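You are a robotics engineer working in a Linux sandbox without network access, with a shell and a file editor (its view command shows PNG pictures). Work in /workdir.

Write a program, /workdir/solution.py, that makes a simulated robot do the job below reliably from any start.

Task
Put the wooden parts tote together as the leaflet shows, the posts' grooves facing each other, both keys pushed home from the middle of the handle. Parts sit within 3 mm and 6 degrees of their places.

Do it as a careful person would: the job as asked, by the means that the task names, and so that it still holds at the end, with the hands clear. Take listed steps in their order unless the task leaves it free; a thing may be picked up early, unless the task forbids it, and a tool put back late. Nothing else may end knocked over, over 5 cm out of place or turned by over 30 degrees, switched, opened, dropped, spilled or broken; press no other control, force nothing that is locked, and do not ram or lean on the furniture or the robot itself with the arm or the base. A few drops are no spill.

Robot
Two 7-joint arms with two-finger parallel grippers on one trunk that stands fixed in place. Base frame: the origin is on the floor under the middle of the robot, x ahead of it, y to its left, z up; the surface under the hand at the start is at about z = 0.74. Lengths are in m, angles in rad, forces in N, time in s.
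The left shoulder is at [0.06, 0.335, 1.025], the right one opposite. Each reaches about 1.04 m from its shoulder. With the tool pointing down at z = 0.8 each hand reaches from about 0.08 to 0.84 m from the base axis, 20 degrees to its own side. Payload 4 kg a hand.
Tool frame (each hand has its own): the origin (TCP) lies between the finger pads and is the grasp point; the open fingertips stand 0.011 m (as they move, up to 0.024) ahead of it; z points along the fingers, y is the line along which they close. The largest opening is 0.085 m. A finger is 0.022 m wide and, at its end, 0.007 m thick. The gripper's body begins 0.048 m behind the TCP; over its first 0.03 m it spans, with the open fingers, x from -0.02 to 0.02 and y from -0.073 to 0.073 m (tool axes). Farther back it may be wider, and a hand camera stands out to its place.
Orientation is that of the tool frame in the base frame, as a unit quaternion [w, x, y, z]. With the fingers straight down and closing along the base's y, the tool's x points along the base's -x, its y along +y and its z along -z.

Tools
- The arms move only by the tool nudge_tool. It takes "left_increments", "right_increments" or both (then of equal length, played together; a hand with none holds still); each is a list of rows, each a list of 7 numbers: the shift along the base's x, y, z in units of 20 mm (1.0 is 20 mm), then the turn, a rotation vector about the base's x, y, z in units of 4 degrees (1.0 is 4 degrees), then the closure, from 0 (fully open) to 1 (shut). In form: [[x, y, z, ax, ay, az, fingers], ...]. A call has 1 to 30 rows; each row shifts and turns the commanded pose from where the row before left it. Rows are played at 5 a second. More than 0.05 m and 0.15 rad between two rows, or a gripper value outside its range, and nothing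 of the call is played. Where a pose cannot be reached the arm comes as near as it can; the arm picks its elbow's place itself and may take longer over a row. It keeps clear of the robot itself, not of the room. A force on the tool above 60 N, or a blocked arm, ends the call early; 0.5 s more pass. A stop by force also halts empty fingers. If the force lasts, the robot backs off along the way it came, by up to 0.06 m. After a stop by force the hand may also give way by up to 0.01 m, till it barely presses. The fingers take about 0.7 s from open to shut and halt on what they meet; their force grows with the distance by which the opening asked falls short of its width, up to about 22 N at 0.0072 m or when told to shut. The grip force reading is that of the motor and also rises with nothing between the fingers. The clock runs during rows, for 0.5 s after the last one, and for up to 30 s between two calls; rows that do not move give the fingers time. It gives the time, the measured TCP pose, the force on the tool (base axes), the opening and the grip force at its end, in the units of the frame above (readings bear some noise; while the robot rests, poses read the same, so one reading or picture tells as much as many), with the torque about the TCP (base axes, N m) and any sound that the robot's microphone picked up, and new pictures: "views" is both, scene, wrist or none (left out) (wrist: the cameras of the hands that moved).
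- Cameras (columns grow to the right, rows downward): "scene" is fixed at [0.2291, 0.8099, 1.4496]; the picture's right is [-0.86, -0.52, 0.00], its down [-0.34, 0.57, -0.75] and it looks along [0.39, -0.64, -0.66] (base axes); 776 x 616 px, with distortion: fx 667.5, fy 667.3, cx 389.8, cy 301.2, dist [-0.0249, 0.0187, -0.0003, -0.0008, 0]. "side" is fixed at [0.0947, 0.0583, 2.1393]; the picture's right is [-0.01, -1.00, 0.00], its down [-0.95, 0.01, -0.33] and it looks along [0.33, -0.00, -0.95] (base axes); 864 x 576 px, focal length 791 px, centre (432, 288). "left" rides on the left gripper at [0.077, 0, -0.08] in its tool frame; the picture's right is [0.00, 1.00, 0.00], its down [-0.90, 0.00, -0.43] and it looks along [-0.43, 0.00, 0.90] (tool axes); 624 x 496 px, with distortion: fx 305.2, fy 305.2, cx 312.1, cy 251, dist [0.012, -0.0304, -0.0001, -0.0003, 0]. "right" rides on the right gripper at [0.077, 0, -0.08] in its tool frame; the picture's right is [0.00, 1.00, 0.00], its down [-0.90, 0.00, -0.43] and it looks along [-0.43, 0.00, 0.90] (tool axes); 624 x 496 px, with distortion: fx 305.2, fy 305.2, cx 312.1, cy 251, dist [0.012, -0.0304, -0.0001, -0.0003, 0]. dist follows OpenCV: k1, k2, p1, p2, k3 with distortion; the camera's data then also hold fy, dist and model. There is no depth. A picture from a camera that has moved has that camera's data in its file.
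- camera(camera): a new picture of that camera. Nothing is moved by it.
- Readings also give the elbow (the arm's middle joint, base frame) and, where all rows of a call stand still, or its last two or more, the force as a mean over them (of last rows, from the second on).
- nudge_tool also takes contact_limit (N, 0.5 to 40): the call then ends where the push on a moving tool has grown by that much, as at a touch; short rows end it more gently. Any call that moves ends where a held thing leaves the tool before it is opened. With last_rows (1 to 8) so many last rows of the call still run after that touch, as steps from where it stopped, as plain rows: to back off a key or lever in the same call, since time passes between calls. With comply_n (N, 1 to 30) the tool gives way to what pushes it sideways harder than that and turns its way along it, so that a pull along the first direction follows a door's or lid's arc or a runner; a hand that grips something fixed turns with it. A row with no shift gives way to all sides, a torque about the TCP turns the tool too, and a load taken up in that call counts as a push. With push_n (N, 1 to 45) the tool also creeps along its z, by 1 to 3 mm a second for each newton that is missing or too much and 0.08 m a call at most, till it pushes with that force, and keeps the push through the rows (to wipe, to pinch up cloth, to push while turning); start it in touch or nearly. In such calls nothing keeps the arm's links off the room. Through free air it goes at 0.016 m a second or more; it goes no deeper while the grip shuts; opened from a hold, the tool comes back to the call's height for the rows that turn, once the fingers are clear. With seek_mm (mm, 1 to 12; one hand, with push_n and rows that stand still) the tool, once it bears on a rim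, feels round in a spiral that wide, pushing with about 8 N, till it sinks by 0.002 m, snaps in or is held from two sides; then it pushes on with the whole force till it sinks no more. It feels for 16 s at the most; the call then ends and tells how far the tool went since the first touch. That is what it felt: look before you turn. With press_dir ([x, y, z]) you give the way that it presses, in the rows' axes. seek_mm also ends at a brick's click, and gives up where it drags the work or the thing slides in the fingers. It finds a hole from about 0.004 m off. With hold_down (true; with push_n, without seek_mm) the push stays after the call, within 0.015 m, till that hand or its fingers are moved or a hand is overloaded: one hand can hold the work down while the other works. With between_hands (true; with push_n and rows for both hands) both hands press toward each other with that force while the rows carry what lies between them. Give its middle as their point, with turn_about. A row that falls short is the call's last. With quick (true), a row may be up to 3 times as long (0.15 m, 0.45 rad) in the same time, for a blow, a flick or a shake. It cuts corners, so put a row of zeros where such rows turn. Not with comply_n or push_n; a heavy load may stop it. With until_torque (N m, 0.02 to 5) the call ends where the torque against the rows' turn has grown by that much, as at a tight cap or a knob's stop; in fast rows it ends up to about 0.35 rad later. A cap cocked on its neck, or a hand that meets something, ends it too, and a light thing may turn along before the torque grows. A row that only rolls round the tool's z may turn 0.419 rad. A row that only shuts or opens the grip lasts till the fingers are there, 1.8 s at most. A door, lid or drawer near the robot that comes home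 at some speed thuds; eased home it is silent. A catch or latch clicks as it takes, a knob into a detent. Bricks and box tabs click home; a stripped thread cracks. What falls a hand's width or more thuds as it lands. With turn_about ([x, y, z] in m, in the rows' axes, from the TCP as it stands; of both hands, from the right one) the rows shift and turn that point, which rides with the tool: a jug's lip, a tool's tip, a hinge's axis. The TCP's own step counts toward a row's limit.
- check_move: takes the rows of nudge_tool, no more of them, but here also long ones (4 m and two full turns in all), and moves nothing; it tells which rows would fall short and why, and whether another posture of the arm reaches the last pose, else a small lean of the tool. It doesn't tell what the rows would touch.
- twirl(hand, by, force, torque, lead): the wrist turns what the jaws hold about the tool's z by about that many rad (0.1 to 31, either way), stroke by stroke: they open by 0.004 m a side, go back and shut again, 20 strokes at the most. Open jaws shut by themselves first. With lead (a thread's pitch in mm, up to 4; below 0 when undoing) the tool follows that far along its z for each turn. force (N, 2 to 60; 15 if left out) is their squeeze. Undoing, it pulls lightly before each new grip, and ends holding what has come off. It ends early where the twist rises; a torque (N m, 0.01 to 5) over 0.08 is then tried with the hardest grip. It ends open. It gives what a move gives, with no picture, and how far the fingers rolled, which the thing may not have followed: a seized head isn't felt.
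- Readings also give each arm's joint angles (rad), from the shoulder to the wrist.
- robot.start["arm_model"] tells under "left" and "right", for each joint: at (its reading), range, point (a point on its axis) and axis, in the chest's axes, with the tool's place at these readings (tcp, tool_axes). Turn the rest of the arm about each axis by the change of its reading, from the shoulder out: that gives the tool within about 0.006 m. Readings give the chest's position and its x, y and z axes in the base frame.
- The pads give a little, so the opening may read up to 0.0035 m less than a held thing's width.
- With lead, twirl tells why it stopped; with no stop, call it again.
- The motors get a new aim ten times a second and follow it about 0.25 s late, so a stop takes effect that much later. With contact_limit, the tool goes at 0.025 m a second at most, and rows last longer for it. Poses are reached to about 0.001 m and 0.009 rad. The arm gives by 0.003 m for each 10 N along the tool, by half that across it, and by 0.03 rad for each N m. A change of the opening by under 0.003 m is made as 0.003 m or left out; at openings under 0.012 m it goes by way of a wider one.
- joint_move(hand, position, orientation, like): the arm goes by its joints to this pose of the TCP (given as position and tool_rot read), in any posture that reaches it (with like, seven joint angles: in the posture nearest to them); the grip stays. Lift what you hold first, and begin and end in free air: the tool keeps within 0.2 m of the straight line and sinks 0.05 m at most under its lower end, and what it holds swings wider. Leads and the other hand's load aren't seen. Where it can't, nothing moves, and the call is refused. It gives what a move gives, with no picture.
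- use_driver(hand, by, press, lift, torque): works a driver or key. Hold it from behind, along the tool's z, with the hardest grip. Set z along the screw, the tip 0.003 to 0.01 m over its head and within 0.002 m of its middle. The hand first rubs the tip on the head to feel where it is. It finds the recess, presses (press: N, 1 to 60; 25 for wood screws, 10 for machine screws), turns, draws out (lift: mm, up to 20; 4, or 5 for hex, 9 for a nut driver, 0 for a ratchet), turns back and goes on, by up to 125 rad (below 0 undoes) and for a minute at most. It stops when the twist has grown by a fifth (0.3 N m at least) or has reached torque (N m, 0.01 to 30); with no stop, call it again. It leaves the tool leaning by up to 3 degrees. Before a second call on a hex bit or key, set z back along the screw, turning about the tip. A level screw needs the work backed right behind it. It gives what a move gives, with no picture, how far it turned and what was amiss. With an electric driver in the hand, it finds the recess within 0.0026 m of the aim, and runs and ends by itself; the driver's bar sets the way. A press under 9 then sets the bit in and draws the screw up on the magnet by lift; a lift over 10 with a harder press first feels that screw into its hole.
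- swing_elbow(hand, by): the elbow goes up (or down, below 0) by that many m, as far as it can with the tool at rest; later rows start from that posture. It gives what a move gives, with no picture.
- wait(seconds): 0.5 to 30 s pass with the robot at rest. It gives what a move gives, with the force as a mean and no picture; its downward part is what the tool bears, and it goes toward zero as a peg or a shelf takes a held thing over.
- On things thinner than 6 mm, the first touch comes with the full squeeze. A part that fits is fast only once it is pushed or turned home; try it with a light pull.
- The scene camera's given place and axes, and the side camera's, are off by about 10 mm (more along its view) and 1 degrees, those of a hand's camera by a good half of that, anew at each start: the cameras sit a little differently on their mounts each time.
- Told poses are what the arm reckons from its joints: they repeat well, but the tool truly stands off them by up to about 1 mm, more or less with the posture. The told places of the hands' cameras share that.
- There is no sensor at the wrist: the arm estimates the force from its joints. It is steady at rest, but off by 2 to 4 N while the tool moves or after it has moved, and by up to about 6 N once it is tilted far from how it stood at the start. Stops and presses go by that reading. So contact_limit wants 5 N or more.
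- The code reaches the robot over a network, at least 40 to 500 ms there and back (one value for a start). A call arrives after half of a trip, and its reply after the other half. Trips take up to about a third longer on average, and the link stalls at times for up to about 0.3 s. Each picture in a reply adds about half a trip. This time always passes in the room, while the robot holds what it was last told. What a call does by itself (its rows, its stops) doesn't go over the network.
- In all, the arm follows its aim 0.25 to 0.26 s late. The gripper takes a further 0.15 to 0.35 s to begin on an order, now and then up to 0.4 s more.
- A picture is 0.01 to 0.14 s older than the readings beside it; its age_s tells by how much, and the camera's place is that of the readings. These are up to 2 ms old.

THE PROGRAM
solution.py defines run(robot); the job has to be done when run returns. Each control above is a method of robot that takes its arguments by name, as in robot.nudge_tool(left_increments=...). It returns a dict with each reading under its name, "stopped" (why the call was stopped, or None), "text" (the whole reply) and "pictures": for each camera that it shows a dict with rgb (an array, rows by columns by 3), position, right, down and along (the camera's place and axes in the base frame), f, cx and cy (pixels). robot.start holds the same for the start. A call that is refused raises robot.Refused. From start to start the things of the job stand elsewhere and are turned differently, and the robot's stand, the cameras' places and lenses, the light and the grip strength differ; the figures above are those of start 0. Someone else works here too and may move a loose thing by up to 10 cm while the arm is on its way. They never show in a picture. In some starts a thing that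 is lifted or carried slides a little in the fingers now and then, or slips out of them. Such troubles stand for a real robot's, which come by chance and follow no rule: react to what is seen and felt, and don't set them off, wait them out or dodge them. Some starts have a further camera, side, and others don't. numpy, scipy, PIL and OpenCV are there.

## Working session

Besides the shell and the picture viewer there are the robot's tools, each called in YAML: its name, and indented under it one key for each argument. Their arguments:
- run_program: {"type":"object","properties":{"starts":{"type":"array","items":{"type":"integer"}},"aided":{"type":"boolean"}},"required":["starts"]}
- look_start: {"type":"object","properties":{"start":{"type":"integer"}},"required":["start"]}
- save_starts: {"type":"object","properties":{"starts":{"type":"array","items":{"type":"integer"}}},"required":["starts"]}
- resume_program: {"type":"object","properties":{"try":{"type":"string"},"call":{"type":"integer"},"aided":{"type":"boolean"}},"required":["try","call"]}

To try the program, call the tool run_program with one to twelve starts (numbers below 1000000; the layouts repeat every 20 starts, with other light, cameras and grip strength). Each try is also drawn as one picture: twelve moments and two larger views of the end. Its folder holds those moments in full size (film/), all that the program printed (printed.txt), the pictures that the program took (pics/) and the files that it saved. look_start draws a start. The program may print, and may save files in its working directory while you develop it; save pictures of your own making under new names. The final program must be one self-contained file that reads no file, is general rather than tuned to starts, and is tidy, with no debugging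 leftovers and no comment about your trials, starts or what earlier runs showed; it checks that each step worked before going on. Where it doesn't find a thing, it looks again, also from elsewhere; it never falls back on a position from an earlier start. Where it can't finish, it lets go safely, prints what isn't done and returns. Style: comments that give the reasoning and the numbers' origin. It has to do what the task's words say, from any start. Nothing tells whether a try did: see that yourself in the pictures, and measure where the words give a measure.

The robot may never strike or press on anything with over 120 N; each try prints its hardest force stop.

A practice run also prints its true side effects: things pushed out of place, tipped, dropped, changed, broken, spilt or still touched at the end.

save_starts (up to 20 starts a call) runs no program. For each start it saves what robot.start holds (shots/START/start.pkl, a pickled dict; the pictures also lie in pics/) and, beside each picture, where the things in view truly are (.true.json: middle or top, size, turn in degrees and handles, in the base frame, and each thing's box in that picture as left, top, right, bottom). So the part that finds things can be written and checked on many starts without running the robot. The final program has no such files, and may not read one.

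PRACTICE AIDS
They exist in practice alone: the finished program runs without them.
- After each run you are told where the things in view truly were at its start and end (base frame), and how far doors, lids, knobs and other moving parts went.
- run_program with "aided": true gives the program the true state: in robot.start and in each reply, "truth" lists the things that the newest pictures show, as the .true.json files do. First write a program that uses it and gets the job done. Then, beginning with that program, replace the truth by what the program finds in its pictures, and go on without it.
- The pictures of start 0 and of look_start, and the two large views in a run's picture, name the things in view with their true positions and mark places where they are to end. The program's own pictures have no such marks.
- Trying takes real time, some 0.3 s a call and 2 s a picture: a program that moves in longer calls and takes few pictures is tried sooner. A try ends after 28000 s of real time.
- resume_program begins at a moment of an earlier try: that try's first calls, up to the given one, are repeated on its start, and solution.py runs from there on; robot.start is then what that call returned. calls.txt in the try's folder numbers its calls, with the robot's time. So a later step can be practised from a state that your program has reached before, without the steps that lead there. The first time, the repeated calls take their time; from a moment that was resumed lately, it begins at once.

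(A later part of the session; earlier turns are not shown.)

```bash
cd /workdir && cat src/40_cell.py
```

```text
# ---------------------------------------------------------------- the robot at the board

RACK_PLAY = (0.5, 1, 0.1, 0.1, 0.4, 0.4)      # how loosely a rack holds a part
BASE_PLAY = (0.7, 0.7, 0, 0, 0, 0.3)          # the stops leave the base 1 mm each way
ROUTE_MARGIN = 15                             # the arm cuts corners a little, and lags behind its aim
CHEST = box(0, 0, 380, 1000, 600, 1000)       # what is carried is kept this far from the robot's trunk
EASEL_PLAY = (10, 25, 0, 0, 0, 4)             # the easel stands loose behind the board
# Where a loose part may lie: from the table's front edge to the leaflet's top, and on top of the tote at most.
TABLE_SPAN = np.array([(-222, -640, -20), (320, 640, 190)])
# From 380 mm a hand's camera takes in some 700 x 450 mm.
SWEEP = [(-50, -330, 0), (0, 0, 0), (-50, 330, 0), (150, -250, 0), (150, 250, 0), (-50, -520, 0), (-50, 520, 0)]


class Cell:
    """The two hands and all that is known of the things on the board."""

    def __init__(self, robot):
        self.robot = robot
        self.hands = [Hand(name, self) for name in ('left', 'right')]
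        self.kit = Link(SAME)
        self.base = Thing(BASE, self.kit, Link(SAME, BASE_PLAY))
        self.parts = [Thing(kind, self.kit, Link(shift(x, y, z), RACK_PLAY)) for kind, x, y, z, _ in RACKED]
        self.last_seen = {}
        self.easel = Thing(EASEL, self.kit, Link(shift(165, 0, -BOARD)))
        self.board = [Thing(kind, self.kit) for kind in (GREEN_MAT, RIM, FIXTURES, SURROUNDINGS)] + [self.base, self.easel]

    @property
    def things(self):
        return self.board + self.parts

    def other(self, hand):
        return self.hands[hand is self.hands[0]]

    def call(self, control, **arguments):
        """Uses one of the robot's controls and takes in its readings.  Returns why it stopped, or None."""
        try:
            reply = getattr(self.robot, control)(**arguments)
        except self.robot.Refused as refusal:
            raise Trouble(f'{control} was refused: {refusal}') from refusal
        for hand in self.hands:
            hand.read(reply)
        return reply['stopped']

    def check_loads(self):
        for hand in self.hands:
            if hand.load and hand.gap < hand.width - PAD_GIVE:
                part, hand.load = hand.load, None
                self.lose(part)
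                raise Trouble(f'the {part.kind.name} slipped out of the fingers')

    def lose(self, part):
        """Forgets a part's pose, all but the neighbourhood."""
        self.parts.remove(part)
        self.last_seen[part.kind] = carry(inv(self.kit.pose) @ part.pose, part.kind.shape.corners.mean((0, 1)))

    def blockers(self):
        """The hands as they hide things from the cameras, a little too large to be on the safe side."""
        return join(*(hand.shape for hand in self.hands)).grown(2)

    def look(self, *hands):
        for hand in hands:
            hand.picture = self.robot.camera(camera=hand.name)['pictures'][hand.name]
        return [View(hand.picture, self.blockers(), hand.link, hand.mount) for hand in hands]

    # ---- getting about

    def obstacles(self, *left_out):
        """All that stands still: the robot's trunk, and the things that no hand holds."""
        held = [hand.load for hand in self.hands]
        return join(CHEST, *(thing.solid for thing in self.things if thing not in left_out and thing not in held))

    def other_arm(self, hand):
        """The other arm, with room for the distance that the robot itself keeps between its arms."""
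        other = self.other(hand)
        return join(other.body().grown(15), *([other.load.solid] if other.load else []))

    def in_hand(self, hand, gap=None):
        shape = hand_shape(round(hand.gap if gap is None else gap))
        return join(shape, hand.load.solid.at(inv(hand.link.pose))) if hand.load else shape

    @staticmethod
    def is_clear(hand, shape, tools, obstacles, margin, arm_margin=10):
        """Whether a shape on the tool keeps a margin (one for all poses, or one each), and the arm its own."""
        margins = np.broadcast_to(margin, len(tools))
        # A coarse pass, from the path's middle outward, finds most collisions early.
        order = sorted(range(len(tools)), key=lambda k: (k % 6 > 0, abs(2 * k - len(tools))))
        return (hand.arm_clearance(tools, obstacles) >= arm_margin
                and all(clearance(shape, tools[k], obstacles, margins[k]) >= margins[k] for k in order))

    def route(self, hand, shape, start, goal, obstacles, roll):
        """A clear path, or None.  Straight above its ends it may be as tight as the ends themselves are."""
        tight = [clearance(shape, end, obstacles, ROUTE_MARGIN + 2) - 2 for end in (start, goal)]
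        arm_margin = min(10, hand.arm_clearance([start, goal], obstacles) - 5)
        for path in routes(hand, start, goal):
            if hand.can_follow(path, roll):
                tools = [tool for a, b in zip(path, path[1:]) for tool in line(a, b, 15, 4)]
                margins = [max(min(ROUTE_MARGIN, *(least + 0.2 * norm((tool - end)[:2, 3]) + 20 * norm((tool - end)[:3, :3])
                                                   for least, end in zip(tight, (start, goal)))), 0.2) for tool in tools]
                if self.is_clear(hand, shape, tools, obstacles, margins, arm_margin):
                    return path[1:]
        return None

    def travel(self, hand, goal, gap=None, onward=()):
        """Takes a hand to a pose through free air.  If the other arm stands in the way, or where the
        hand is to go afterwards, that one is parked first."""
        if gap is not None and abs(gap - hand.gap) > 3:
            hand.set_gap(gap)
        hand.raise_elbow()
        shape, path = self.in_hand(hand), None
        if self.is_clear(hand, shape, [goal, *onward], self.other_arm(hand), ROUTE_MARGIN):
            path = self.way_to(hand, goal)
        if not path:
            self.park(self.other(hand))
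            path = self.way_to(hand, goal)
        self.follow(hand, path)

    def way_to(self, hand, goal):
        obstacles = join(self.obstacles(), self.other_arm(hand))
        return self.route(hand, self.in_hand(hand), hand.tool, goal, obstacles, hand.roll_now())

    @staticmethod
    def lifted(shape, tool, obstacles):
        """The first pose straight above a tool pose at which a shape on it is out of any rack or joint."""
        above = [shift(z=height) @ tool for height in range(0, 121, 6)]
        return next((pose for pose in above if clearance(shape, pose, obstacles, 4) >= 4), above[-1])

    def rise(self, hand):
        tool = self.lifted(self.in_hand(hand), hand.tool, self.obstacles())
        if hand.play(line(hand.tool, tool, 4), contact_limit=20):
            raise Trouble(f'the {hand.name} hand is caught')

    def follow(self, hand, path):
        if not path:
            raise Trouble(f'the {hand.name} hand has no clear way')
        stopped = hand.move(*path)
        hand.link.slack = np.zeros(6)
        if stopped:
            raise Trouble(stopped)
        if apart(hand.tool, path[-1])[0] > 4 or apart(hand.tool, path[-1])[1] > 2:
            hand.raise_elbow()
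            if hand.move(path[-1]) or apart(hand.tool, path[-1])[0] > 4:
                raise Trouble(f'the {hand.name} hand fell short')
        hand.raise_elbow()

    def parking(self, hand):
        """Short of the board's end on the hand's own side, well above the tallest part, the camera outward."""
        side = np.sign(hand.shoulder[1])
        return frame((380, self.kit.pose[1, 3] + 420 * side, TABLE_Z + 330), -X * side, -Z)

    def park(self, hand):
        if apart(hand.tool, self.parking(hand))[0] > 10:
            hand.raise_elbow()
            self.follow(hand, self.way_to(hand, self.parking(hand)))

    def vantages(self, hand, target, distances, elevations, margin=18, keep_free=()):
        """Tool poses, the easiest first, that are in reach, keep clear, and have the camera on a point.
        The point comes 8 degrees above the picture's middle, away from the fingers."""
        tools, bearings = [], []
        for bearing, elevation, distance, roll in itertools.product(range(0, 360, 30), elevations, distances, range(0, 360, 90)):
            out = carry(turn(Z, bearing) @ turn(Y, -elevation), X)
            camera = frame(target + distance * out, carry(turn(Z, bearing), X), -out) @ turn(Z, roll) @ turn(X, -8)
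            tools.append(camera @ inv(hand.mount.pose))
            bearings.append((bearing, elevation))
        strains = hand.strain(np.array(tools))
        obstacles = join(self.obstacles(), self.other_arm(hand), *keep_free)
        served = set()
        for k in np.argsort(strains + 0.002 * norm(np.array(tools)[:, :3, 3] - target, axis=1), kind='stable'):
            if strains[k] < 1.2 and bearings[k] not in served and self.is_clear(
                    hand, self.in_hand(hand), [tools[k]], obstacles, margin):
                served.add(bearings[k])
                yield tools[k]

    def try_travel(self, hand, goals):
        """Goes to the first of the poses that has a clear way with the other arm where it is."""
        hand.raise_elbow()
        for goal in itertools.islice(goals, 6):
            path = self.way_to(hand, goal)
            if path:
                self.follow(hand, path)
                return True
        return False

    # ---- the first look

    def rough_board(self):
        """The board to about 20 mm, from the cameras' stated places; the hands' are the better ones."""
        for attempt in range(2):
            found = []
            for name in ('left', 'right', 'scene'):
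                picture = self.robot.camera(camera=name)['pictures'][name] if attempt else self.robot.start['pictures'][name]
                eye = frame(1000 * np.array(picture['position']), picture['down'], picture['along'])
                found.append(find_board(View(picture, None, Link(eye)), range(-40, 41, 2)))
            # A third of the mat, or 70000 mm2, leaves no doubt.
            pose, area = next((f for f in found if f[1] > 70000), max(found, key=lambda f: f[1]))
            if area > 30000:
                return pose
            for hand in self.hands:
                hand.move(shift(z=100) @ hand.tool)
        raise Trouble('the board was not found')

    def survey(self):
        """Finds the board, and where each camera truly sits on its hand, from views that differ
        as much as may be in their turn; then which way the posts' grooves face."""
        self.kit.set(self.rough_board())
        for hand in self.hands:
            hand.raise_elbow()
        views = []
        for hand in self.hands:
            self.park(self.other(hand))
            side, taken = np.sign(hand.shoulder[1]), []
            for spot in ((-100, 270 * side, 40), (-40, 150 * side, 20), (-100, 270 * side, 40), (0, 60 * side, 20)):
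                goals = list(self.vantages(hand, carry(self.kit.pose, spot), (270, 330), (50, 70), 45))
                goals.sort(key=lambda goal: -min([apart(goal, tool)[1] for tool in taken] + [90])
                           + 20 * hand.strain(goal) + 0.1 * apart(goal, hand.tool)[1])
                if self.try_travel(hand, goals):
                    taken.append(hand.tool)
                    views += self.look(hand)
        self.calibrate(views)
        for post in self.parts:
            if post.kind is POST:
                read_grooves(views, self.things, post)
        self.find_leaflet()

    def find_leaflet(self):
        """The hands work close in front of it, and its print is not to be mistaken for parts."""
        self.easel.portraits = views = self.look_round(carry(self.easel.pose, (25, 0, 60)), 420, 2)
        card, link = Thing(CARD, *self.easel.links), self.easel.links[-1]
        link.set(link.home, EASEL_PLAY)
        moves = [(x, y, 0, 0, 0, np.radians(yaw)) for x in range(-20, 21, 2) for y in range(-44, 45, 2) for yaw in np.arange(-8, 8.1, 0.5)]
        link.slack = vote(views, self.things + [card], card, moves)[0]
        fit(views, self.things + [card], (6, 4, 3, 2), only=card)
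        #DEV log('leaflet', link.slack[:2].round(1), np.degrees(link.slack[5]).round(1), round(borne_out(views, self.things + [card], card), 2))
        link.set(link.pose)

    def calibrate(self, views):
        # First each view is let loose to find the kit by itself; then the arms' readings are believed again,
        # and what is left over is the cameras' mounts and the kit's place.
        steady = [thing for thing in self.things if thing.kind is not POST]
        for view in views:
            seen, _ = find_board(view, np.degrees(untwist(self.kit.pose)[5]) + np.arange(-4, 5))
            arm = view.links[0]
            arm.set(arm.home, (30, 30, 30, 3, 3, 3))
            arm.slack = untwist(inv(arm.home) @ self.kit.pose @ inv(seen) @ arm.home)
            fit([view], self.things, (10, 8, 6, 4, 3, 2), links=[arm])
        good = []
        for view in views:
            found, expected = np.sum([support(marks_in([view], self.things), self.things)[t] for t in steady], 0)
            #DEV log('view', round(found), round(expected), view.links[0].slack.round(3))
            if found > 0.6 * expected and found > 100:
                good.append(view)
                view.links[0].play = Link(SAME, ARM_PLAY).play
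        if any(sum(view.links[1] is hand.mount for view in good) < 2 for hand in self.hands):
            raise Trouble('the cameras could not be calibrated on the kit')
        self.kit.set(self.kit.pose, (30, 30, 1, 0.05, 0.05, 3))
        fit(good, self.things, (3, 3, 3, 2, 2, 1.5))
        views[:] = good
        #DEV log('kit', untwist(self.kit.pose).round(3), *[(h.name, h.mount.slack[:3].round(2), np.degrees(h.mount.slack[3:]).round(2)) for h in self.hands])
        #DEV log('arm slack', np.array([np.r_[v.links[0].slack[:3], np.degrees(v.links[0].slack[3:])] for v in good]).round(2))
        for link in [self.kit] + [hand.mount for hand in self.hands]:
            link.set(link.pose)
        for hand in self.hands:
            hand.link.slack = np.zeros(6)

    # ---- finding what lies loose

    def look_round(self, point, size, count):
        """Views of a place on the board from directions as different as may be, for things up to a size."""
        ways, views = [], []
        distances, elevations = ((150, 190), (35, 50, 70)) if size < 50 else ((0.5 * size + 170, 0.5 * size + 220), (45, 70))
        for hand in sorted(self.hands, key=lambda hand: (bool(hand.load), norm(hand.shoulder - point))):
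            if len(views) < count and not hand.load:
                self.park(self.other(hand))
                if hand.gap < WIDEST - 3:
                    hand.set_gap(WIDEST)
                goals = list(self.vantages(hand, point, distances, elevations, 25 if size < 50 else 60))
                solid = self.obstacles()

                def way(goal):
                    return unit(carry(goal, CAMERA[:3, 3]) - point)

                def merit(goal):
                    novelty = min([np.degrees(norm(way(goal) - other)) for other in ways] + [60])
                    hidden = solid.distance(point + np.outer(np.arange(25, 150, 3), way(goal)), 1).min() < 1
                    return novelty - 60 * hidden - 20 * hand.strain(goal) - 0.1 * apart(goal, hand.tool)[1]
                while len(views) < count and self.try_travel(hand, sorted(goals, key=merit, reverse=True)):
                    ways.append(way(hand.tool))
                    views += self.look(hand)
        # The arms' readings are a little off, differently in each posture.
        fit(views, self.things, (3, 2), links=[view.links[0] for view in views])
        return views

    def patches(self, kind, views):
        """Points on the table where the views show something of a kind's colour and about its size."""
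        usual = norm(skin(kind)[1], axis=1).sum() / 4     # a body's mean outline is a quarter of its surface
        found = [(point, area / usual) for view in views for point, area in Sight(view, self.things).blobs(kind.colour)]
        low, high = TABLE_SPAN
        return [(point, share) for point, share in found
                if 0.12 < share < 4 and all(low < carry(inv(self.kit.pose), point)) and all(carry(inv(self.kit.pose), point) < high)]

    def search(self, kind):
        """Finds a part that isn't where it was, or was never seen.  The cameras go over the whole table,
        the likeliest places first, and each patch that could be the part gets a close look."""
        size = np.ptp(kind.shape.corners, axis=(0, 1)).max()
        near = self.last_seen.get(kind)
        spots = SWEEP if near is None else [(*np.clip(near, *TABLE_SPAN)[:2], 0)] + sorted(SWEEP, key=lambda spot: norm(spot - near))
        checked = []
        for count, spot in itertools.product((1, 3), carry(self.kit.pose, spots)):
            patches = self.patches(kind, self.look_round(spot, 400, count))
            patches.sort(key=lambda patch: abs(np.log(patch[1])) + norm(patch[0] - spot) / 300)
            #DEV log('  patches', kind.name, [(*(p - self.kit.pose[:3, 3]).round().tolist(), round(float(a), 2)) for p, a in patches])
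            for point, _ in patches[:3]:
                if sum(norm(point - other) < 20 + size / 4 for other in checked) < min(count, 2):
                    checked.append(point)
                    views = self.look_round(point, size, 4 if kind is KEY else 3)
                    again = [p for p, _ in self.patches(kind, views) if norm(p - point) < 15 + size / 3]
                    part = again and locate(kind, views, self.things, np.median(again, axis=0), self.kit)
                    if part:
                        part.own.set(part.own.pose, LOOSE_PLAY)
                        #DEV log('FOUND', kind.name, part.own.pose[:3, 3].round(1), 'up', part.pose[2, :3].round(2), 'heading', round(angle_about(Z, X, part.pose[:3, 1] * (1, 1, 0))))
                        self.parts.append(part)
                        return part
        raise Trouble(f'no {kind.name} was found on the table')
```

```bash
cd /workdir && sed -n 1,300p src/50_job.py
```

```text
# ---------------------------------------------------------------- the leaflet

class Seat:
    """A part's place in the tote, in the base's frame.

    The part goes in along `way` (in its own frame) by `stroke`.  It first meets the things of the
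    kind `host` at its `joints`.  `play` is how loosely it sits once it is in.
    """

    def __init__(self, kind, pose, stroke, host, joints, play, way=-Z):
        self.kind, self.pose, self.stroke, self.host, self.play, self.way = kind, pose, stroke, host, play, way
        self.joints = np.array(joints, float)
        self.part = None

    def poses(self):
        """All but the posts and keys fit either way round."""
        return [self.pose] if self.kind in (POST, KEY) else [self.pose, self.pose @ turn(Z, 180)]


def ends(y):
    return [(0, j * y, 0) for j in SIGNS]


def leaflet():
    """The seats of steps 2 to 9; the first step, the base, lies ready.  Within a step, the far seats come first."""
    x, y = CORNER
    across, panel_play = turn(Z, 90), (0.5, 0.5, 0.1, 0.05, 0.4, 0.3)
    return [
        # Each post is turned so that its grooves face its two neighbours.
        *(Seat(POST, shift(i * x, j * y, 4) @ turn(Z, yaw), 14, BASE, [(11, 11, 0), (-11, -11, 0)], (0.2, 0.2, 0.1, 0.3, 0.3, 0.6))
          for i, j, yaw in ((1, 1, 180), (1, -1, 90), (-1, 1, -90), (-1, -1, 0))),
        Seat(LONG, shift(z=11.5), 6.5, BASE, ends(92), (0.3, 0.4, 0.1, 0.05, 0.6, 0.2)),
        *(Seat(END, shift(0, j * y, FLOOR) @ across, 80, POST, ends(54), panel_play) for j in SIGNS),
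        *(Seat(SIDE, shift(i * x, 0, FLOOR), 80, POST, ends(99), panel_play) for i in SIGNS),
        *(Seat(SHORT, shift(0, 51 * j, FLOOR) @ across, 79, SIDE, ends(56), (0.5, 0.5, 0.1, 0.1, 0.8, 2)) for j in (1, -1, 0)),
        *(Seat(RAIL, shift(i * x, 0, 4 + POST_TOP), 13, POST, ends(y), (0.4, 0.4, 0.15, 0.05, 0.3, 0.2)) for i in SIGNS),
        Seat(HANDLE, shift(z=156), 32, END, ends(y), (0.6, 0.8, 0.15, 0.05, 0.3, 0.2)),
        # A key goes outward from the handle's middle, till its head lies against the tenon.
        *(Seat(KEY, turn(Z, yaw) @ shift(0, y - 2.9, 168), 25.2, END, [(3.8, 25, 4), (-3.8, 25, 4)], (0.7, 1, 0.3, 1, 1, 3), Y)
          for yaw in (0, 180))]


# ---------------------------------------------------------------- holds

# How each kind is held to be set in: the axis along which the fingers close, the part's width there,
# the spot (x, y), how low the pads' lowest corner comes, and how much less that hold is liked.
HOLDS = {
    POST: [(X, 22, (0, 0), 66, 0), (Y, 22, (0, 0), 66, 0)],
    LONG: [(X, 6, (0, y), 38, abs(y) / 15) for y in (0, 25, -25)],
    END: [(X, 6, (0, 0), 140, 0), (Y, 22, (0, 0), 141, 0.5)],
    SIDE: [(X, 6, (0, y), 50, abs(y) / 15) for y in (0, 25, -25)],
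    # The long divider crosses a short one's middle.
    SHORT: [(X, 6, (0, j * y), 41, y / 60) for y in (19, 25, 30, 35, 39) for j in SIGNS],
    RAIL: [(X, 22, (0, 0), -4, 0)],
    HANDLE: [(X, 36, (0, 0), -4, 0)],
    # The pads stay behind the head's face, which comes to lie against the tenon; the more so, the more they are tilted.
    KEY: [(X, 15.7, (0, -13.3 - back), 3, back / 4) for back in (0, 1.5, 4.2)]}

# How else a part may be taken up where it lies: the axis, the width and the spot (x, y, z).  A panel
# that lies flat is taken from edge to edge; the spots leave room for the other hand to take it over.
LOOSE_HOLDS = {
    POST: [(axis, 22, (0, 0, z)) for axis in (X, Y) for z in (80, 35, 15)],
    LONG: [(axis, width, (0, j * y, z)) for axis, width, z in ((Z, 66, 33), (X, 6, 45), (X, 6, 15)) for y in (30, 55, 78) for j in SIGNS],
    END: [(Y, 22, (0, 0, 153)), (X, 6, (0, 0, 153))] + [(X, 6, (0, j * 40, z)) for z in (15, 65) for j in SIGNS],
    SIDE: [(axis, width, (0, j * y, z)) for axis, width, z in ((Z, 79, 39.4), (X, 6, 64), (X, 6, 15)) for y in (40, 60, 85) for j in SIGNS],
    SHORT: [(axis, width, (0, j * y, z)) for axis, width, z in ((Z, 59.5, 30), (X, 6, 45), (X, 6, 15)) for y in (20, 42) for j in SIGNS],
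    RAIL: [(axis, width, (0, y, 4.5)) for axis, width in ((X, 22), (Z, 9)) for y in (0, 50, -50, 85, -85)],
    HANDLE: [(axis, width, (0, y, 6)) for axis, width in ((X, 36), (Z, 12)) for y in (0, 50, -50, 85, -85)],
    # A key can also be had by its shank, or by the part of its head that stands over the shank.
    KEY: [(X, 15.7, (0, -13, 8)), (X, 15.7, (0, -4, 8)), (X, 7.6, (0, 18, 3.8)), (Z, 7.6, (0, 18, 3.8)),
          *((Y, 12.6, (x, -6.3, z)) for x, z in ((0, 12), (6, 12), (-6, 12), (0, 20)))]}

TILTS = (0, 12, -12, 24, -24, 35, -35, 45, -45)
SPARES = (20, 10)         # the fingers open this much wider than a part to take it; the second where room is short
AJAR = 12                 # and this much to let go
HOVER = 45                # over a part or a seat, before the hand comes straight down


def grasps(kind):
    """The holds of a kind at each tilt.  A tilt about the closing axis keeps the pads flat on the part."""
    for (axis, width, spot, lowest, cost), side, tilt in itertools.product(HOLDS[kind], SIGNS, TILTS):
        angle = np.radians(tilt)
        height = lowest + PAD_MIDDLE * np.cos(angle) + PAD_WIDTH / 2 * abs(np.sin(angle))
        tool = frame((*spot, height), side * axis, -Z) @ turn(Y, tilt) @ shift(z=PAD_MIDDLE - fingertip(width))
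        yield Grasp(tool, width, cost + (tilt / 40) ** 2)


def opened(width, spare):
    return hand_shape(round(min(width + spare, WIDEST)))


def upward(tool):
    """The way up that stays between the pads."""
    return unit(Z - tool[:3, 1] * tool[2, 1])


def pad_area(kind, grasp):
    """How many mm2 of the part lie against the pad that has less of it."""
    grid = np.array([(x, 0, fingertip(grasp.width) - z) for x in np.arange(-10, 11, 2.) for z in np.arange(0.5, 36)])
    return min(2 * (kind.shape.distance(carry(grasp.tool, grid + side * (grasp.width / 2 - 1) * Y), 1) <= 0).sum() for side in SIGNS)


def loose_grasps(part, others):
    """The loose holds at each tilt from upright, each as deep as the part and the things around it allow."""
    everything = join(others, part.solid)
    for (axis, width, spot), tilt in itertools.product(LOOSE_HOLDS[part.kind], TILTS):
        closing = part.pose[:3, :3] @ axis
        tool = frame(carry(part.pose, spot), closing, closing * closing[2] - Z) @ turn(Y, tilt) @ shift(z=PAD_MIDDLE - fingertip(width))
        for _ in range(9 if abs(closing[2]) < 0.8 else 0):
            lack = 1.3 - min(clearance(hand_shape(round(width)), tool, others, 2),
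                             clearance(opened(width, SPARES[-1]), tool, everything, 2))
            if lack <= 0:
                area = pad_area(part.kind, Grasp(inv(part.pose) @ tool, width, 0))
                for side in (0, 180) if area >= 30 else ():
                    yield Grasp(inv(part.pose) @ tool @ turn(Z, side), width, 0.3 + (tilt / 40) ** 2 + 60 / area)
                break
            tool = shift(*(lack + 0.3) * upward(tool)) @ tool


# ---------------------------------------------------------------- planning

Take = namedtuple('Take', 'hand part grasp')
Plan = namedtuple('Plan', 'hand part grasp seat pose')


class Planner(Cell):
    """Chooses hands and holds."""

    def short_of(self, seat, pose, by):
        """Where a part is when it has `by` still to go to its seat, if all sits where it should.  A key
        is kept 0.8 mm over the handle, in the middle of the room that the tenon's hole leaves it."""
        return self.base.pose @ pose @ shift(*-by * seat.way + 0.8 * Z * (seat.kind is KEY))

    @staticmethod
    def pick_poses(take):
        """The tool over the part, on it, and with the part lifted a little."""
        tool = take.part.pose @ take.grasp.tool
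        return take.hand.leaned(shift(*HOVER * upward(tool)) @ tool), tool, shift(z=18) @ tool

    def place_poses(self, plan):
        """The tool over the seat, with the part about to enter, with it home, and drawn back."""
        hand, _, grasp, seat, pose = plan
        entry, home = (self.short_of(seat, pose, by) @ grasp.tool for by in (seat.stroke + 12, 0))
        return hand.leaned(shift(z=18) @ entry), entry, home, hand.leaned(shift(z=HOVER + 10) @ home)

    def takes(self, parts):
        """All ways to take one of the parts that an arm can reach, each with its cost."""
        options = []
        for part in parts:
            loose = loose_grasps(part, self.obstacles(part)) if part.own.play[2] > 1 else []
            for grasp, hand in itertools.product([*grasps(part.kind), *loose], self.hands):
                take = Take(hand, part, grasp)
                if abs((part.pose @ grasp.tool)[2, 1]) < 0.8:
                    strain = hand.strain(np.array(self.pick_poses(take))).max()
                    options.append((strain + grasp.cost + norm(part.pose[:2, 3] - hand.shoulder[:2]) / 400, take))
        return sorted((option for option in options if option[0] < np.inf), key=lambda option: option[0])

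    def plans(self, takes, seat):
        """Those of the takes with which the hand also reaches a seat, the easiest first."""
        options = []
        for (cost, take), pose in itertools.product(takes, seat.poses()):
            plan = Plan(*take, seat, pose)
            options.append((cost + 1.5 * take.hand.strain(np.array(self.place_poses(plan))).max(), plan))
        return [plan for cost, plan in sorted(options, key=lambda option: option[0]) if cost < np.inf]

    def spare(self, take):
        """By how much the fingers can open to come down on a part; 0 if they can't come down on it."""
        hand, part, grasp = take[:3]
        over, on, _ = self.pick_poses(Take(hand, part, grasp))
        way, everything = [over] + line(over, on, 8), join(self.obstacles(part), part.solid)
        return next((spare for spare in SPARES if self.is_clear(hand, opened(grasp.width, spare), way, everything, 1.2)), 0)

    def can_place(self, plan, margin=2):
        hand, part, grasp = plan[:3]
        above, entry, home, away = self.place_poses(plan)
        others, seated = self.obstacles(part), part.kind.shape.at(home @ inv(grasp.tool))
        return (self.is_clear(hand, opened(grasp.width, 0), line(above, entry, 8) + line(entry, home, 8), others, margin)
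                and self.is_clear(hand, opened(grasp.width, AJAR), [home] + line(home, away, 8), join(others, seated), margin))

    def can_carry(self, take, goal):
        """Whether a route leads from where a part now is to a tool pose, with the other arm parked."""
        hand, part, grasp = take[:3]
        shape = join(opened(grasp.width, 0), part.kind.shape.at(inv(grasp.tool)))
        parked = self.other(hand).body(self.parking(self.other(hand))).grown(25)
        start = self.lifted(shape, part.pose @ grasp.tool, self.obstacles(part))
        return bool(self.route(hand, shape, start, goal, join(self.obstacles(part), parked), hand.posture(start).roll))

    def placings(self, part, seat, hands):
        """The plans by which the hands could set a part in, once they had it."""
        takes = [(grasp.cost, Take(hand, part, grasp)) for hand in hands for grasp in grasps(part.kind)]
        return filter(self.can_place, self.plans(takes, seat))

    def meetings(self, take, placings):
        """Poses in front of the robot to which a part can be carried, each with a plan by which the other
        hand takes it over there and sets it in."""
        giver, part, grasp = take
        taker, held, obstacles = self.other(giver), opened(grasp.width, AJAR), self.obstacles(part)
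        turns = np.tile(SAME, (600, 1, 1))
        turns[:, :3, :3] = Rotation.random(len(turns), np.random.default_rng(0)).as_matrix()
        places = [shift(x, self.kit.pose[1, 3] + y, TABLE_Z + 330) for x in (400, 480) for y in (-100, 0, 100)]
        poses = np.concatenate([place @ turns @ shift(*-grasp.tool[:3, 3]) for place in places])
        giving = giver.strain(poses @ grasp.tool)
        for plan in placings:
            wide = opened(plan.grasp.width, SPARES[0])
            way = [plan.grasp.tool @ shift(z=-back) for back in range(0, 61, 10)]
            if plan.hand is taker and all(clearance(wide, tool, join(held.at(grasp.tool), part.kind.shape), 5) >= 5 for tool in way):
                strains = giving + np.maximum(*(taker.strain(poses @ tool) for tool in way[::6]))
                for k in np.argsort(strains)[:min(8, (strains < 1).sum())]:
                    gives, takes = poses[k] @ grasp.tool, [poses[k] @ tool for tool in way]
                    if (self.is_clear(giver, held, [gives], obstacles, 30) and self.is_clear(taker, wide, takes, obstacles, 30)
                            and taker.arm_clearance(takes, giver.body(gives)) > 30 and self.can_carry(take, gives)):
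                        yield poses[k], plan
                        break

    def stagings(self, take, placings, rest):
        """Poses on the bare mat, with a given side down, in which a key can be laid to be taken anew.  If it is
        upright, one of the placings must be able to take it from there."""
        hand, part, grasp = take
        if (rest @ grasp.tool)[2, 2] > -0.55:
            return
        obstacles = self.obstacles(part)
        spots = carry(self.kit.pose, [(x, y, 0) for x in range(-150, 111, 20) for y in range(-380, 381, 20)])
        # Nothing within 40 mm of a spot is as much as 7 mm high, so the fingers have room all round.
        standing = self.obstacles(part, *(thing for thing in self.board if thing.kind in (GREEN_MAT, RIM, SURROUNDINGS)))
        spots = spots[standing.distance(spots, 40) >= 40]
        lying = shift(z=0.5 - carry(rest, part.kind.shape.points)[:, 2].min()) @ rest
        poses = np.array([shift(*spot) @ turn(Z, yaw) @ lying for spot in spots for yaw in range(0, 360, 30)])

        def strains(arm, tool):
            return np.maximum(arm.strain(poses @ tool), arm.strain(shift(z=HOVER) @ poses @ tool))
        onward = np.array([strains(plan.hand, plan.grasp.tool) + 0.1 * rank for rank, plan in enumerate(placings)])
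        costs = strains(hand, grasp.tool) + (onward.min(0) if rest is SAME else strains(hand, inv(rest) @ turn(X, 180)))
        for k in np.argsort(costs)[:min(12, (costs < 3).sum())]:
            laid = Thing(part.kind, Link(poses[k]))
            tool = poses[k] @ grasp.tool
            if (all(self.is_clear(hand, opened(grasp.width, spare), [tool, shift(z=HOVER) @ tool], obstacles, 1) for spare in (0, AJAR))
                    and (rest is not SAME or self.spare(placings[onward[:, k].argmin()]._replace(part=laid)))
                    and self.can_carry(take, shift(z=HOVER) @ tool)):
                yield poses[k]

    def detours(self, takes, seat):
        """Where no hold serves both to take a part and to set it in: a take, a pose to carry the part to, and the
        plan of the hand that takes it over there, or None if it is laid down.  A key that isn't
        upright and can't be handed over is laid on its back or a side, to be turned farther next time."""
        takes = list(itertools.islice(takes, 40))
        if takes:
            placings = list(self.placings(takes[0].part, seat, self.hands))
            rests = resting_turns()[:4] if seat.kind is KEY and placings else []
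            for rest in rests[:1] + [None] + rests[1:]:
                for take in takes:
                    if rest is None:
                        yield from ((take, pose, plan) for pose, plan in self.meetings(take, placings))
                    else:
                        yield from ((take, pose, None) for pose in self.stagings(take, placings, rest))

    def first_take(self, parts, seat):
        """The easiest way to take one of the parts so that it can be set in, at once or by a detour; or None."""
        takes = self.takes(parts)
        for plan in self.plans(takes, seat):
            if self.can_place(plan) and self.spare(plan) and self.can_carry(plan, self.place_poses(plan)[0]):
                return Take(*plan[:3])
        return next((take for take, _, _ in self.detours((take for _, take in takes if self.spare(take)), seat)), None)


# ---------------------------------------------------------------- the job

ATTEMPTS = 10             # at one seat, before the job is given up
HOME_WITHIN = 2, 4        # mm and degrees; the task allows 3 and 6


class Job(Planner):
    def __init__(self, robot):
        super().__init__(robot)
        self.seats = leaflet()
        self.origin = None

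    # ---- taking a part

    def confirm(self, part, hand):
        """Looks at a part from just above it.  Someone may have moved it."""
        before, views = part.pose, self.look(hand)
        fit(views, self.things)
        #DEV log('  pick look', part.own.slack[:3].round(2), np.degrees(part.own.slack[3:]).round(2), 'arm', hand.link.slack[:3].round(2))
        if part.kind is POST and read_grooves(views, self.things, part):
            raise Trouble("the post's grooves face another way")
        length, degrees = apart(before, part.pose)
        if borne_out(views, self.things, part) < 0.5 or length > 4 or degrees > 8:
            self.lose(part)
            raise Trouble(f'the {part.kind.name} is not where it was')

    def close_on(self, take, tool):
        """Slides the open fingers over a part and shuts them.  Where that fails they are drawn back."""
        hand, part, grasp = take[:3]
        start, gap = hand.tool, hand.gap
        if not hand.move(*line(hand.tool, tool, 6), contact_limit=8):
            hand.set_gap(0)
            if -PAD_GIVE < hand.gap - grasp.width < 2:
                return True
```

```bash
cd /workdir && sed -n 300,600p src/50_job.py; cat dev/hooks.py; cat build.py
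```

```text
                return True
            hand.set_gap(gap)
        hand.move(start)
        return False

    def pick(self, take):
        hand, part, grasp = take
        over, on, _ = self.pick_poses(take)
        self.travel(hand, over, min(grasp.width + self.spare(take), WIDEST), [on])
        self.confirm(part, hand)
        if not self.close_on(take, hand.reading_for(hand.link.pose, part.pose @ grasp.tool)):
            self.lose(part)
            raise Trouble(f'the fingers missed the {part.kind.name}')
        self.origin = part.pose
        hand.hold(part, grasp)
        self.rise(hand)

    def observe(self, part, eyes):
        """Looks at a held part and at the tote.  The part may have slid or turned between the pads."""
        views, start = self.look(*eyes), part.own.pose
        slides = np.array([(x, 0, z, 0, np.radians(tilt), 0) for x in range(-8, 9) for z in range(-8, 17)
                           for tilt in np.arange(-8, 8.1, 0.8)])

        def trial(guess):
            part.own.home, part.own.slack = part.own.home @ guess, part.own.slack * (0, 1, 0, 1, 0, 1)
            slide, gain = vote(views, self.things, part, slides)
            if gain > 8:
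                part.own.home = part.own.home @ twist(slide)
            #DEV log('   slide', slide[[0, 2]], np.degrees(slide[4]).round(1), round(gain), level=2)

        trial(SAME)
        fit(views, self.things)
        share = borne_out(views, self.things, part)
        if share < 0.55:
            results = []
            for x, tilt in itertools.product((0, 15, -15), range(-45, 46, 15)):
                part.own.set(start, GRIP_PLAY)
                trial(shift(x) @ turn(Y, tilt))
                found, expected = fit(views, self.things, only=part)[part]
                results.append((2 * found - expected, part.own.pose))
            part.own.set(max(results, key=lambda result: result[0])[1], GRIP_PLAY)
            fit(views, self.things)
            share = borne_out(views, self.things, part)
        #DEV log('  observe', round(share, 2), 'moved', untwist(inv(start) @ part.own.pose)[:3].round(1), np.degrees(untwist(inv(start) @ part.own.pose)[3:]).round(1), 'base', self.base.own.slack[:2].round(2))
        if share < 0.4:
            part.own.set(start, GRIP_PLAY)
            raise Trouble(f'the {part.kind.name} is not in the fingers as it was')
        # A slide within the pads' plane is for good; across it, the pads still hold the part as they did.
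        part.own.home = part.own.home @ twist(part.own.slack * (1, 0, 1, 0, 1, 0))
        part.own.slack = part.own.slack * (0, 1, 0, 1, 0, 1)

    def hand_over(self, giver, pose, plan):
        """Passes a part to the other hand, at a pose in front of the robot."""
        part, taker = giver.load, plan.hand
        #DEV log('HANDOVER', giver.name, plan.grasp.tool[:3, 3].round(), plan.grasp.tool[:3, 2].round(2))
        self.park(taker)
        self.travel(giver, pose @ giver.grasp.tool)
        taker.set_gap(plan.grasp.width + SPARES[0])
        self.follow(taker, self.way_to(taker, part.pose @ plan.grasp.tool @ shift(z=-60)))
        self.observe(part, self.hands)
        if apart(pose, part.pose)[0] > 10 or apart(pose, part.pose)[1] > 8:
            raise Trouble(f'the {part.kind.name} has turned in the fingers')
        taker.move(taker.reading_for(taker.link.pose, part.pose @ plan.grasp.tool @ shift(z=-45)))
        if not self.close_on(plan, taker.reading_for(taker.link.pose, part.pose @ plan.grasp.tool)):
            raise Trouble(f'the {taker.name} hand missed the {part.kind.name}')
        giver.load = None
        taker.hold(part, plan.grasp)
        giver.set_gap(min(giver.width + AJAR, WIDEST))
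        giver.move(*line(giver.tool, giver.tool @ shift(z=-50), 10))

    def lay_down(self, hand, pose):
        """Lowers a held part to a pose, or till it touches, and lets go."""
        part = hand.load
        #DEV log('LAY', hand.name, (inv(self.kit.pose) @ pose)[:3, 3].round(), 'up', pose[2, :3].round(2))
        tool = hand.reading_for(part.pose, pose)
        self.travel(hand, shift(z=HOVER - 6) @ self.lifted(self.in_hand(hand), tool, self.obstacles()))
        hand.move(*line(hand.tool, shift(z=8) @ tool, 5), *line(shift(z=8) @ tool, tool, 2), contact_limit=6)
        hand.load = None
        part.links = self.kit, Link(inv(self.kit.pose) @ pose, LOOSE_PLAY)
        hand.set_gap(min(hand.width + AJAR, WIDEST))
        hand.move(hand.leaned(shift(*HOVER * upward(tool)) @ hand.tool))

    # ---- setting it in

    def hosts(self, seat, pose):
        """Each joint's point at the moment of entry, and the thing that it enters."""
        points = carry(self.short_of(seat, pose, seat.stroke), seat.joints)
        built = [thing for thing in self.things if thing.kind is seat.host and (thing.seat or thing is self.base)]
        return [(point, min(built, key=lambda thing: norm((thing.pose[:3, 3] - point)[:2]))) for point in points]

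    def target(self, seat, pose, depth):
        """Where the part should be when it is `depth` deep in its joints, these being where they were last seen."""
        points, moves = [], []
        for point, host in self.hosts(seat, pose):
            ideal = chained(host.links[:-1]) @ host.own.home if host.seat else host.pose
            points.append(point)
            moves.append(carry(host.pose @ inv(ideal), point) - point)
        span = points[0] - points[1]
        yaw = angle_about(Z, span, span + moves[0] - moves[1])
        return shift(*np.mean(moves, 0)) @ turn(Z, yaw, np.mean(points, 0)) @ self.short_of(seat, pose, seat.stroke - depth)

    def miss(self, plan, depth):
        """How far each joint of the part is from where it should be at a depth, in the seat's axes."""
        _, part, _, seat, pose = plan
        return carry(inv(self.target(seat, pose, depth)) @ part.pose, seat.joints) - seat.joints

    def bring(self, plan, depth, offset=SAME):
        """The tool reading that has the part at a depth in its joints."""
        hand, part, _, seat, pose = plan
        return hand.reading_for(part.pose, self.target(seat, pose, depth) @ offset)

    def watch(self, plan):
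        """Brings the free hand's camera to where it tells the most about the joints, beside the carrying hand's."""
        hand, part, _, seat, pose = plan
        watcher = self.other(hand)
        if watcher.gap < WIDEST - 3:
            watcher.set_gap(WIDEST)
        hosts = self.hosts(seat, pose)
        trial = Link(SAME, ARM_PLAY)
        columns, firmness = unknowns([trial] + [link for thing in self.things for link in thing.links])
        errors = np.concatenate([leverage(part.links, np.tile(point, (3, 1)), np.eye(3), columns)
                                 - leverage(host.links, np.tile(point, (3, 1)), np.eye(3), columns) for point, host in hosts])

        def knowledge(view):
            marks = Marks(view, self.things)
            slopes = marks.slopes(columns) * marks.weight[:, None] / MARK_ERROR
            return slopes.T @ slopes

        def doubt(tool):
            trial.home = tool
            hands = join(hand.shape, hand_shape(85).at(tool)).grown(2)
            known = own + knowledge(View(watcher.picture, hands, trial, watcher.mount))
            return np.sqrt(np.trace(errors @ np.linalg.solve(known, errors.T)) / len(errors))

        own = np.diag(firmness) + knowledge(View(hand.picture, hand.shape.grown(2), hand.link, hand.mount))
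        stroke = [self.other_arm(watcher).at(shift(*(tool - hand.tool)[:3, 3])) for tool in self.place_poses(plan)]
        middle = np.mean([point for point, _ in hosts], 0)
        goals = list(self.vantages(watcher, middle, (190, 240, 300, 360), (20, 35, 50), keep_free=stroke))
        goals.sort(key=lambda tool: doubt(tool) * (1 + 0.15 * watcher.strain(tool)))
        #DEV log('  watch', len(goals), 'doubt', [round(float(doubt(g)), 2) for g in goals[:1] + goals[-1:]], goals and (carry(goals[0], CAMERA[:3, 3]) - middle).round())
        return [hand, watcher] if self.try_travel(watcher, goals) else [hand]

    def poise(self, plan, offset):
        """Stands the part 1 mm before its joints.  The joints of the arm stick, and don't follow a small
        correction, so each try is a fresh approach from 2 mm off."""
        hand, part, _, seat, pose = plan
        for k in range(3):
            tool = self.bring(plan, -1.2, offset)
            back = carry(turn(Z, 137 * k), (1.5, 0, 0)) - 2 * part.pose[:3, :3] @ seat.way
            hand.move(shift(*back) @ tool, tool)
            miss = carry(inv(self.target(seat, pose, -1.2) @ offset) @ part.pose, seat.joints) - seat.joints
            #DEV log('   poise', miss.round(2).tolist(), level=2)
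            if abs(miss * (1 - abs(seat.way))).max() < 0.4 + 0.15 * k:
                break

    def push(self, plan, eyes, offset):
        """One try at the joints.  Returns whether the part went home."""
        hand, part, _, seat, _ = plan
        self.poise(plan, offset)
        # Each edge that a part has to pass is met slowly; in between it just slides.
        for depth, step in ((4, 1), (seat.stroke + (1 if seat.kind is KEY else 2.5), 3)):
            stopped = hand.move(*line(hand.aim, self.bring(plan, depth, offset if step == 1 else SAME), step), contact_limit=6)
            #DEV log('  pushed to', depth, self.miss(plan, min(depth, seat.stroke)).round(2).tolist(), hand.force, bool(stopped))
            if (-self.miss(plan, min(depth, seat.stroke)) @ seat.way).max() > 2.5:
                break
        self.observe(part, eyes)
        #DEV log('  seen', self.miss(plan, seat.stroke).round(2).tolist())
        return (-self.miss(plan, seat.stroke) @ seat.way).max() < 1.5

    def insert(self, plan, eyes):
        """Gets a part home.  Where it lands on a rim instead, it is drawn back, seen anew and tried a little aside."""
        hand, part, _, seat, _ = plan
        sideways = (X, Z) if seat.kind is KEY else (X, Y)
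        for k in range(6):
            hand.move(*line(hand.aim, self.bring(plan, -3), 4), contact_limit=15)
            self.observe(part, eyes)
            if not self.can_place(plan._replace(grasp=hand.grasp), 0.3):
                raise Trouble(f'the {part.kind.name} has slid too far in the fingers')
            angle = np.radians(137 * k)
            if self.push(plan, eyes, shift(*0.5 * (k > 1) * (np.cos(angle) * sideways[0] + np.sin(angle) * sideways[1]))):
                return
            hand.move(*line(hand.aim, shift(*part.pose[:3, :3] @ seat.way * -(3 + seat.stroke + self.miss(plan, seat.stroke) @ seat.way).max()) @ hand.aim, 4),
                      contact_limit=15)
        raise Trouble(f'the {part.kind.name} would not go in')

    def place(self, plan):
        hand, part, grasp, seat, pose = plan
        above, entry, home, away = self.place_poses(plan)
        self.travel(hand, above, onward=[entry, home, away])
        hand.move(*line(above, entry, 5), contact_limit=10)
        eyes = self.watch(plan)
        self.observe(part, eyes)
        self.insert(plan, eyes)
        hand.load = None
        part.links = (*self.base.links, Link(pose, seat.play))
        hand.set_gap(grasp.width + AJAR)
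        hand.move(hand.leaned(shift(z=HOVER + 10) @ hand.tool))
        if not self.sits(part, seat, self.look(*eyes)):
            self.lose(part)
            raise Trouble(f'the {part.kind.name} did not stay in its place')
        part.seat, seat.part = seat, part

    def sits(self, part, seat, views):
        """Whether the views show a part in its seat, once its model is left free to be elsewhere."""
        part.own.play = Link(SAME, LOOSE_PLAY).play
        fit(views, self.things, (6, 5, 4, 3), only=part)
        fit(views, self.things, (2, 1.5))
        share = borne_out(views, self.things, part)
        middle = shift(*(part.kind.shape.corners.min((0, 1)) + part.kind.shape.corners.max((0, 1))) / 2)
        length, degrees = apart(part.own.home @ middle, part.own.pose @ middle)
        #DEV log('  SITS', round(share, 2), round(length, 2), round(degrees, 2), part.own.slack[:3].round(2), np.degrees(part.own.slack[3:]).round(2))
        part.own.play = Link(SAME, seat.play).play
        fit(views, self.things, (2, 1.5))
        return share > 0.45 and length < HOME_WITHIN[0] and degrees < HOME_WITHIN[1]

    # ---- the whole

    def holder(self):
        return next((hand for hand in self.hands if hand.load), None)

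    def fetch(self, seat):
        """Gets a part for a seat into a hand."""
        parts = [part for part in self.parts if part.kind is seat.kind and not part.seat] or [self.search(seat.kind)]
        take = self.first_take(parts, seat)
        if not take:
            for part in parts:
                self.lose(part)
            raise Trouble(f'no hand can take a {seat.kind.name} where it lies')
        #DEV log('PLAN', seat.kind.name, seat.pose[:2, 3].round(), take.hand.name, 'from', take.part.own.home[:2, 3].round(), 'tool z', take.grasp.tool[:3, 2].round(2), 'y', take.grasp.tool[:3, 1].round(2), 'at', take.grasp.tool[:3, 3].round())
        self.pick(take)

    def deliver(self, hand, seat):
        """Sets in the part that a hand holds, or else gets it a step nearer to that."""
        take = Take(hand, hand.load, hand.grasp)
        for plan in self.plans([(0, take)], seat):
            if self.can_place(plan, 1) and self.can_carry(plan, self.place_poses(plan)[0]):
                return self.place(plan)
        _, pose, plan = next(self.detours([take], seat), (take, self.origin, None))
        return self.hand_over(hand, pose, plan) if plan else self.lay_down(hand, pose)

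    def fill(self, seat):
        """Whatever goes wrong, the hands first get clear, and the next attempt begins from how things then stand."""
        shaken = False
        for _ in range(ATTEMPTS):
            try:
                for hand in self.hands if shaken else []:
                    self.rise(hand)
                shaken = False
                if not self.holder():
                    self.fetch(seat)
                self.deliver(self.holder(), seat)
            except Trouble as trouble:
                print(f'Setback: {trouble}.')
                shaken = True
                #DEV log('TROUBLE', trouble); checkpoint(self)
            if seat.part:
                return
        raise Trouble(f'a {seat.kind.name} could not be set in')

    def build(self):
        if not self.kit.home[2, 3]:
            self.survey()
        for seat in self.seats:
            if not seat.part:
                #DEV checkpoint(self)
                self.fill(seat)

    def withdraw(self):
        for hand in self.hands:
            self.rise(hand)
        if self.holder():
            self.lay_down(self.holder(), self.origin)
        for hand in sorted(self.hands, key=lambda hand: -hand.tool[2, 3]):
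            self.travel(hand, self.parking(hand))


def run(robot):
    job = Job(robot)
    for stage in (job.build, job.withdraw):
        try:
            stage()
        except Trouble as trouble:
            print(f'Stopped: {trouble}.')
    missing = [seat.kind.name for seat in job.seats if not seat.part]
    print('Not set in: ' + ', '.join(missing) if missing else 'The tote is complete.')
# ---- development hooks (never in the final file)
import pickle as _pk, io as _io, time as _time, traceback as _tb, base64 as _b64, zlib as _zl
_LOG = open('log.txt', 'w'); _FITS = open('fits.pkl', 'wb'); _N = [0, 0.0, None]
np.set_printoptions(suppress=True, linewidth=200, legacy='1.25')
def log(*a, level=1):
    print(f'{_N[0]:4d} {_N[1]:6.1f}', *a, file=_LOG, flush=True)
class _P(_pk.Pickler):
    def persistent_id(self, o):
        if isinstance(o, _Robot): return ('robot',)
        if isinstance(o, dict) and 'rgb' in o and 'serial' in o: return ('pic', o['serial'], {k: v for k, v in o.items() if k != 'rgb'}, o['rgb'].shape)
        if isinstance(o, np.ndarray) and o.ndim >= 2 and o.shape[0] > 400 and o.shape[1] > 400: return ('none',)
        if id(o) in _IDS: return ('g', _IDS[id(o)])
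_IDS = {id(v): k for k, v in globals().items() if k[0] != '_' and (isinstance(v, (Kind, Shape)) or isinstance(v, type) and v.__module__ == Link.__module__)}
def _dump(o):
    f = _io.BytesIO(); _P(f).dump(o); return _zl.compress(f.getvalue(), 1)
def record_fit(views, things, reaches, only):
    _pk.dump((_N[0], _dump((views, things, reaches, only))), _FITS); _FITS.flush()
def checkpoint(job):
    open(f'state_{_N[0]}.pkl', 'wb').write(_dump(job))
class _Robot:
    def __init__(s, r):
        s.r = r; s.Refused = r.Refused; s.start = r.start
        for c, p in s.start.get('pictures', {}).items(): p['serial'] = f'000_{c}'
    def __getattr__(s, name):
        def f(**k):
            _N[0] += 1
            r = getattr(s.r, name)(**k); _N[1] = r.get('time_s', _N[1]); _N[2] = r
            for c, p in r.get('pictures', {}).items(): p['serial'] = f'{_N[0]:03d}_{c}'
            if r.get('sound') or 'sound' in r.get('text', '') or 'heard' in r.get('text', ''): log('SOUND', [l for l in r['text'].splitlines() if 'sound' in l or 'heard' in l])
            if r.get('stopped') and 'contact_limit' not in k: log('TEXT', r['text'][:400])
            return r
        return f
class _U(_pk.Unpickler):
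    def persistent_load(self, p):
        if p[0] == 'robot': return self.robot
        if p[0] == 'pic': return dict(p[2], rgb=np.zeros(p[3], np.uint8))
        if p[0] == 'g': return globals()[p[1]]
_Job = Job
def Job(robot):
    if 'state' not in OPTS: return _Job(robot)
    u = _U(_io.BytesIO(_zl.decompress(_b64.b64decode(OPTS['state'])))); u.robot = robot
    _N[0] = int(OPTS['call']); job = u.load()
    return job
_IDS[id(_Job)] = '_Job'
_run = run
def run(robot):
    t = _time.time()
    try:
        if 'extra' in OPTS: exec(OPTS['extra'], globals())
        _run(_Robot(robot))
    except Exception:
        log(_tb.format_exc()); print(_tb.format_exc()[-800:])
    log('END real', round(_time.time() - t), 'cpu', round(_time.process_time()))
"""python3 build.py [dev] : concatenates src/*.py into solution.py (dev adds the hooks in dev/hooks.py)"""
import glob, sys, re
def source(dev=False):
    s=''.join(open(f).read() for f in sorted(glob.glob('/workdir/src/[0-9]*.py')))
    if dev: s=re.sub(r'^(\s*)#DEV ',r'\1',s,flags=re.M)
    else: s=re.sub(r'^\s*#DEV .*\n','',s,flags=re.M)
    return s
if __name__=='__main__':
    dev=len(sys.argv)>1
    s=source(dev)
    if dev:
        o=dict(a.split('=',1) for a in sys.argv[2:])
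        if 'state' in o:
            import base64
            o['call']=re.search(r'state_(\d+)',o['state'])[1]; o['state']=base64.b64encode(open(o['state'],'rb').read()).decode()
        if 'extra' in o: o['extra']=open(o['extra']).read()
        s+='\n\nOPTS='+repr(o)+'\n'+open('/workdir/dev/hooks.py').read()
    open('/workdir/solution.py','w').write(s)
    print(len(s.splitlines()),'lines')
```

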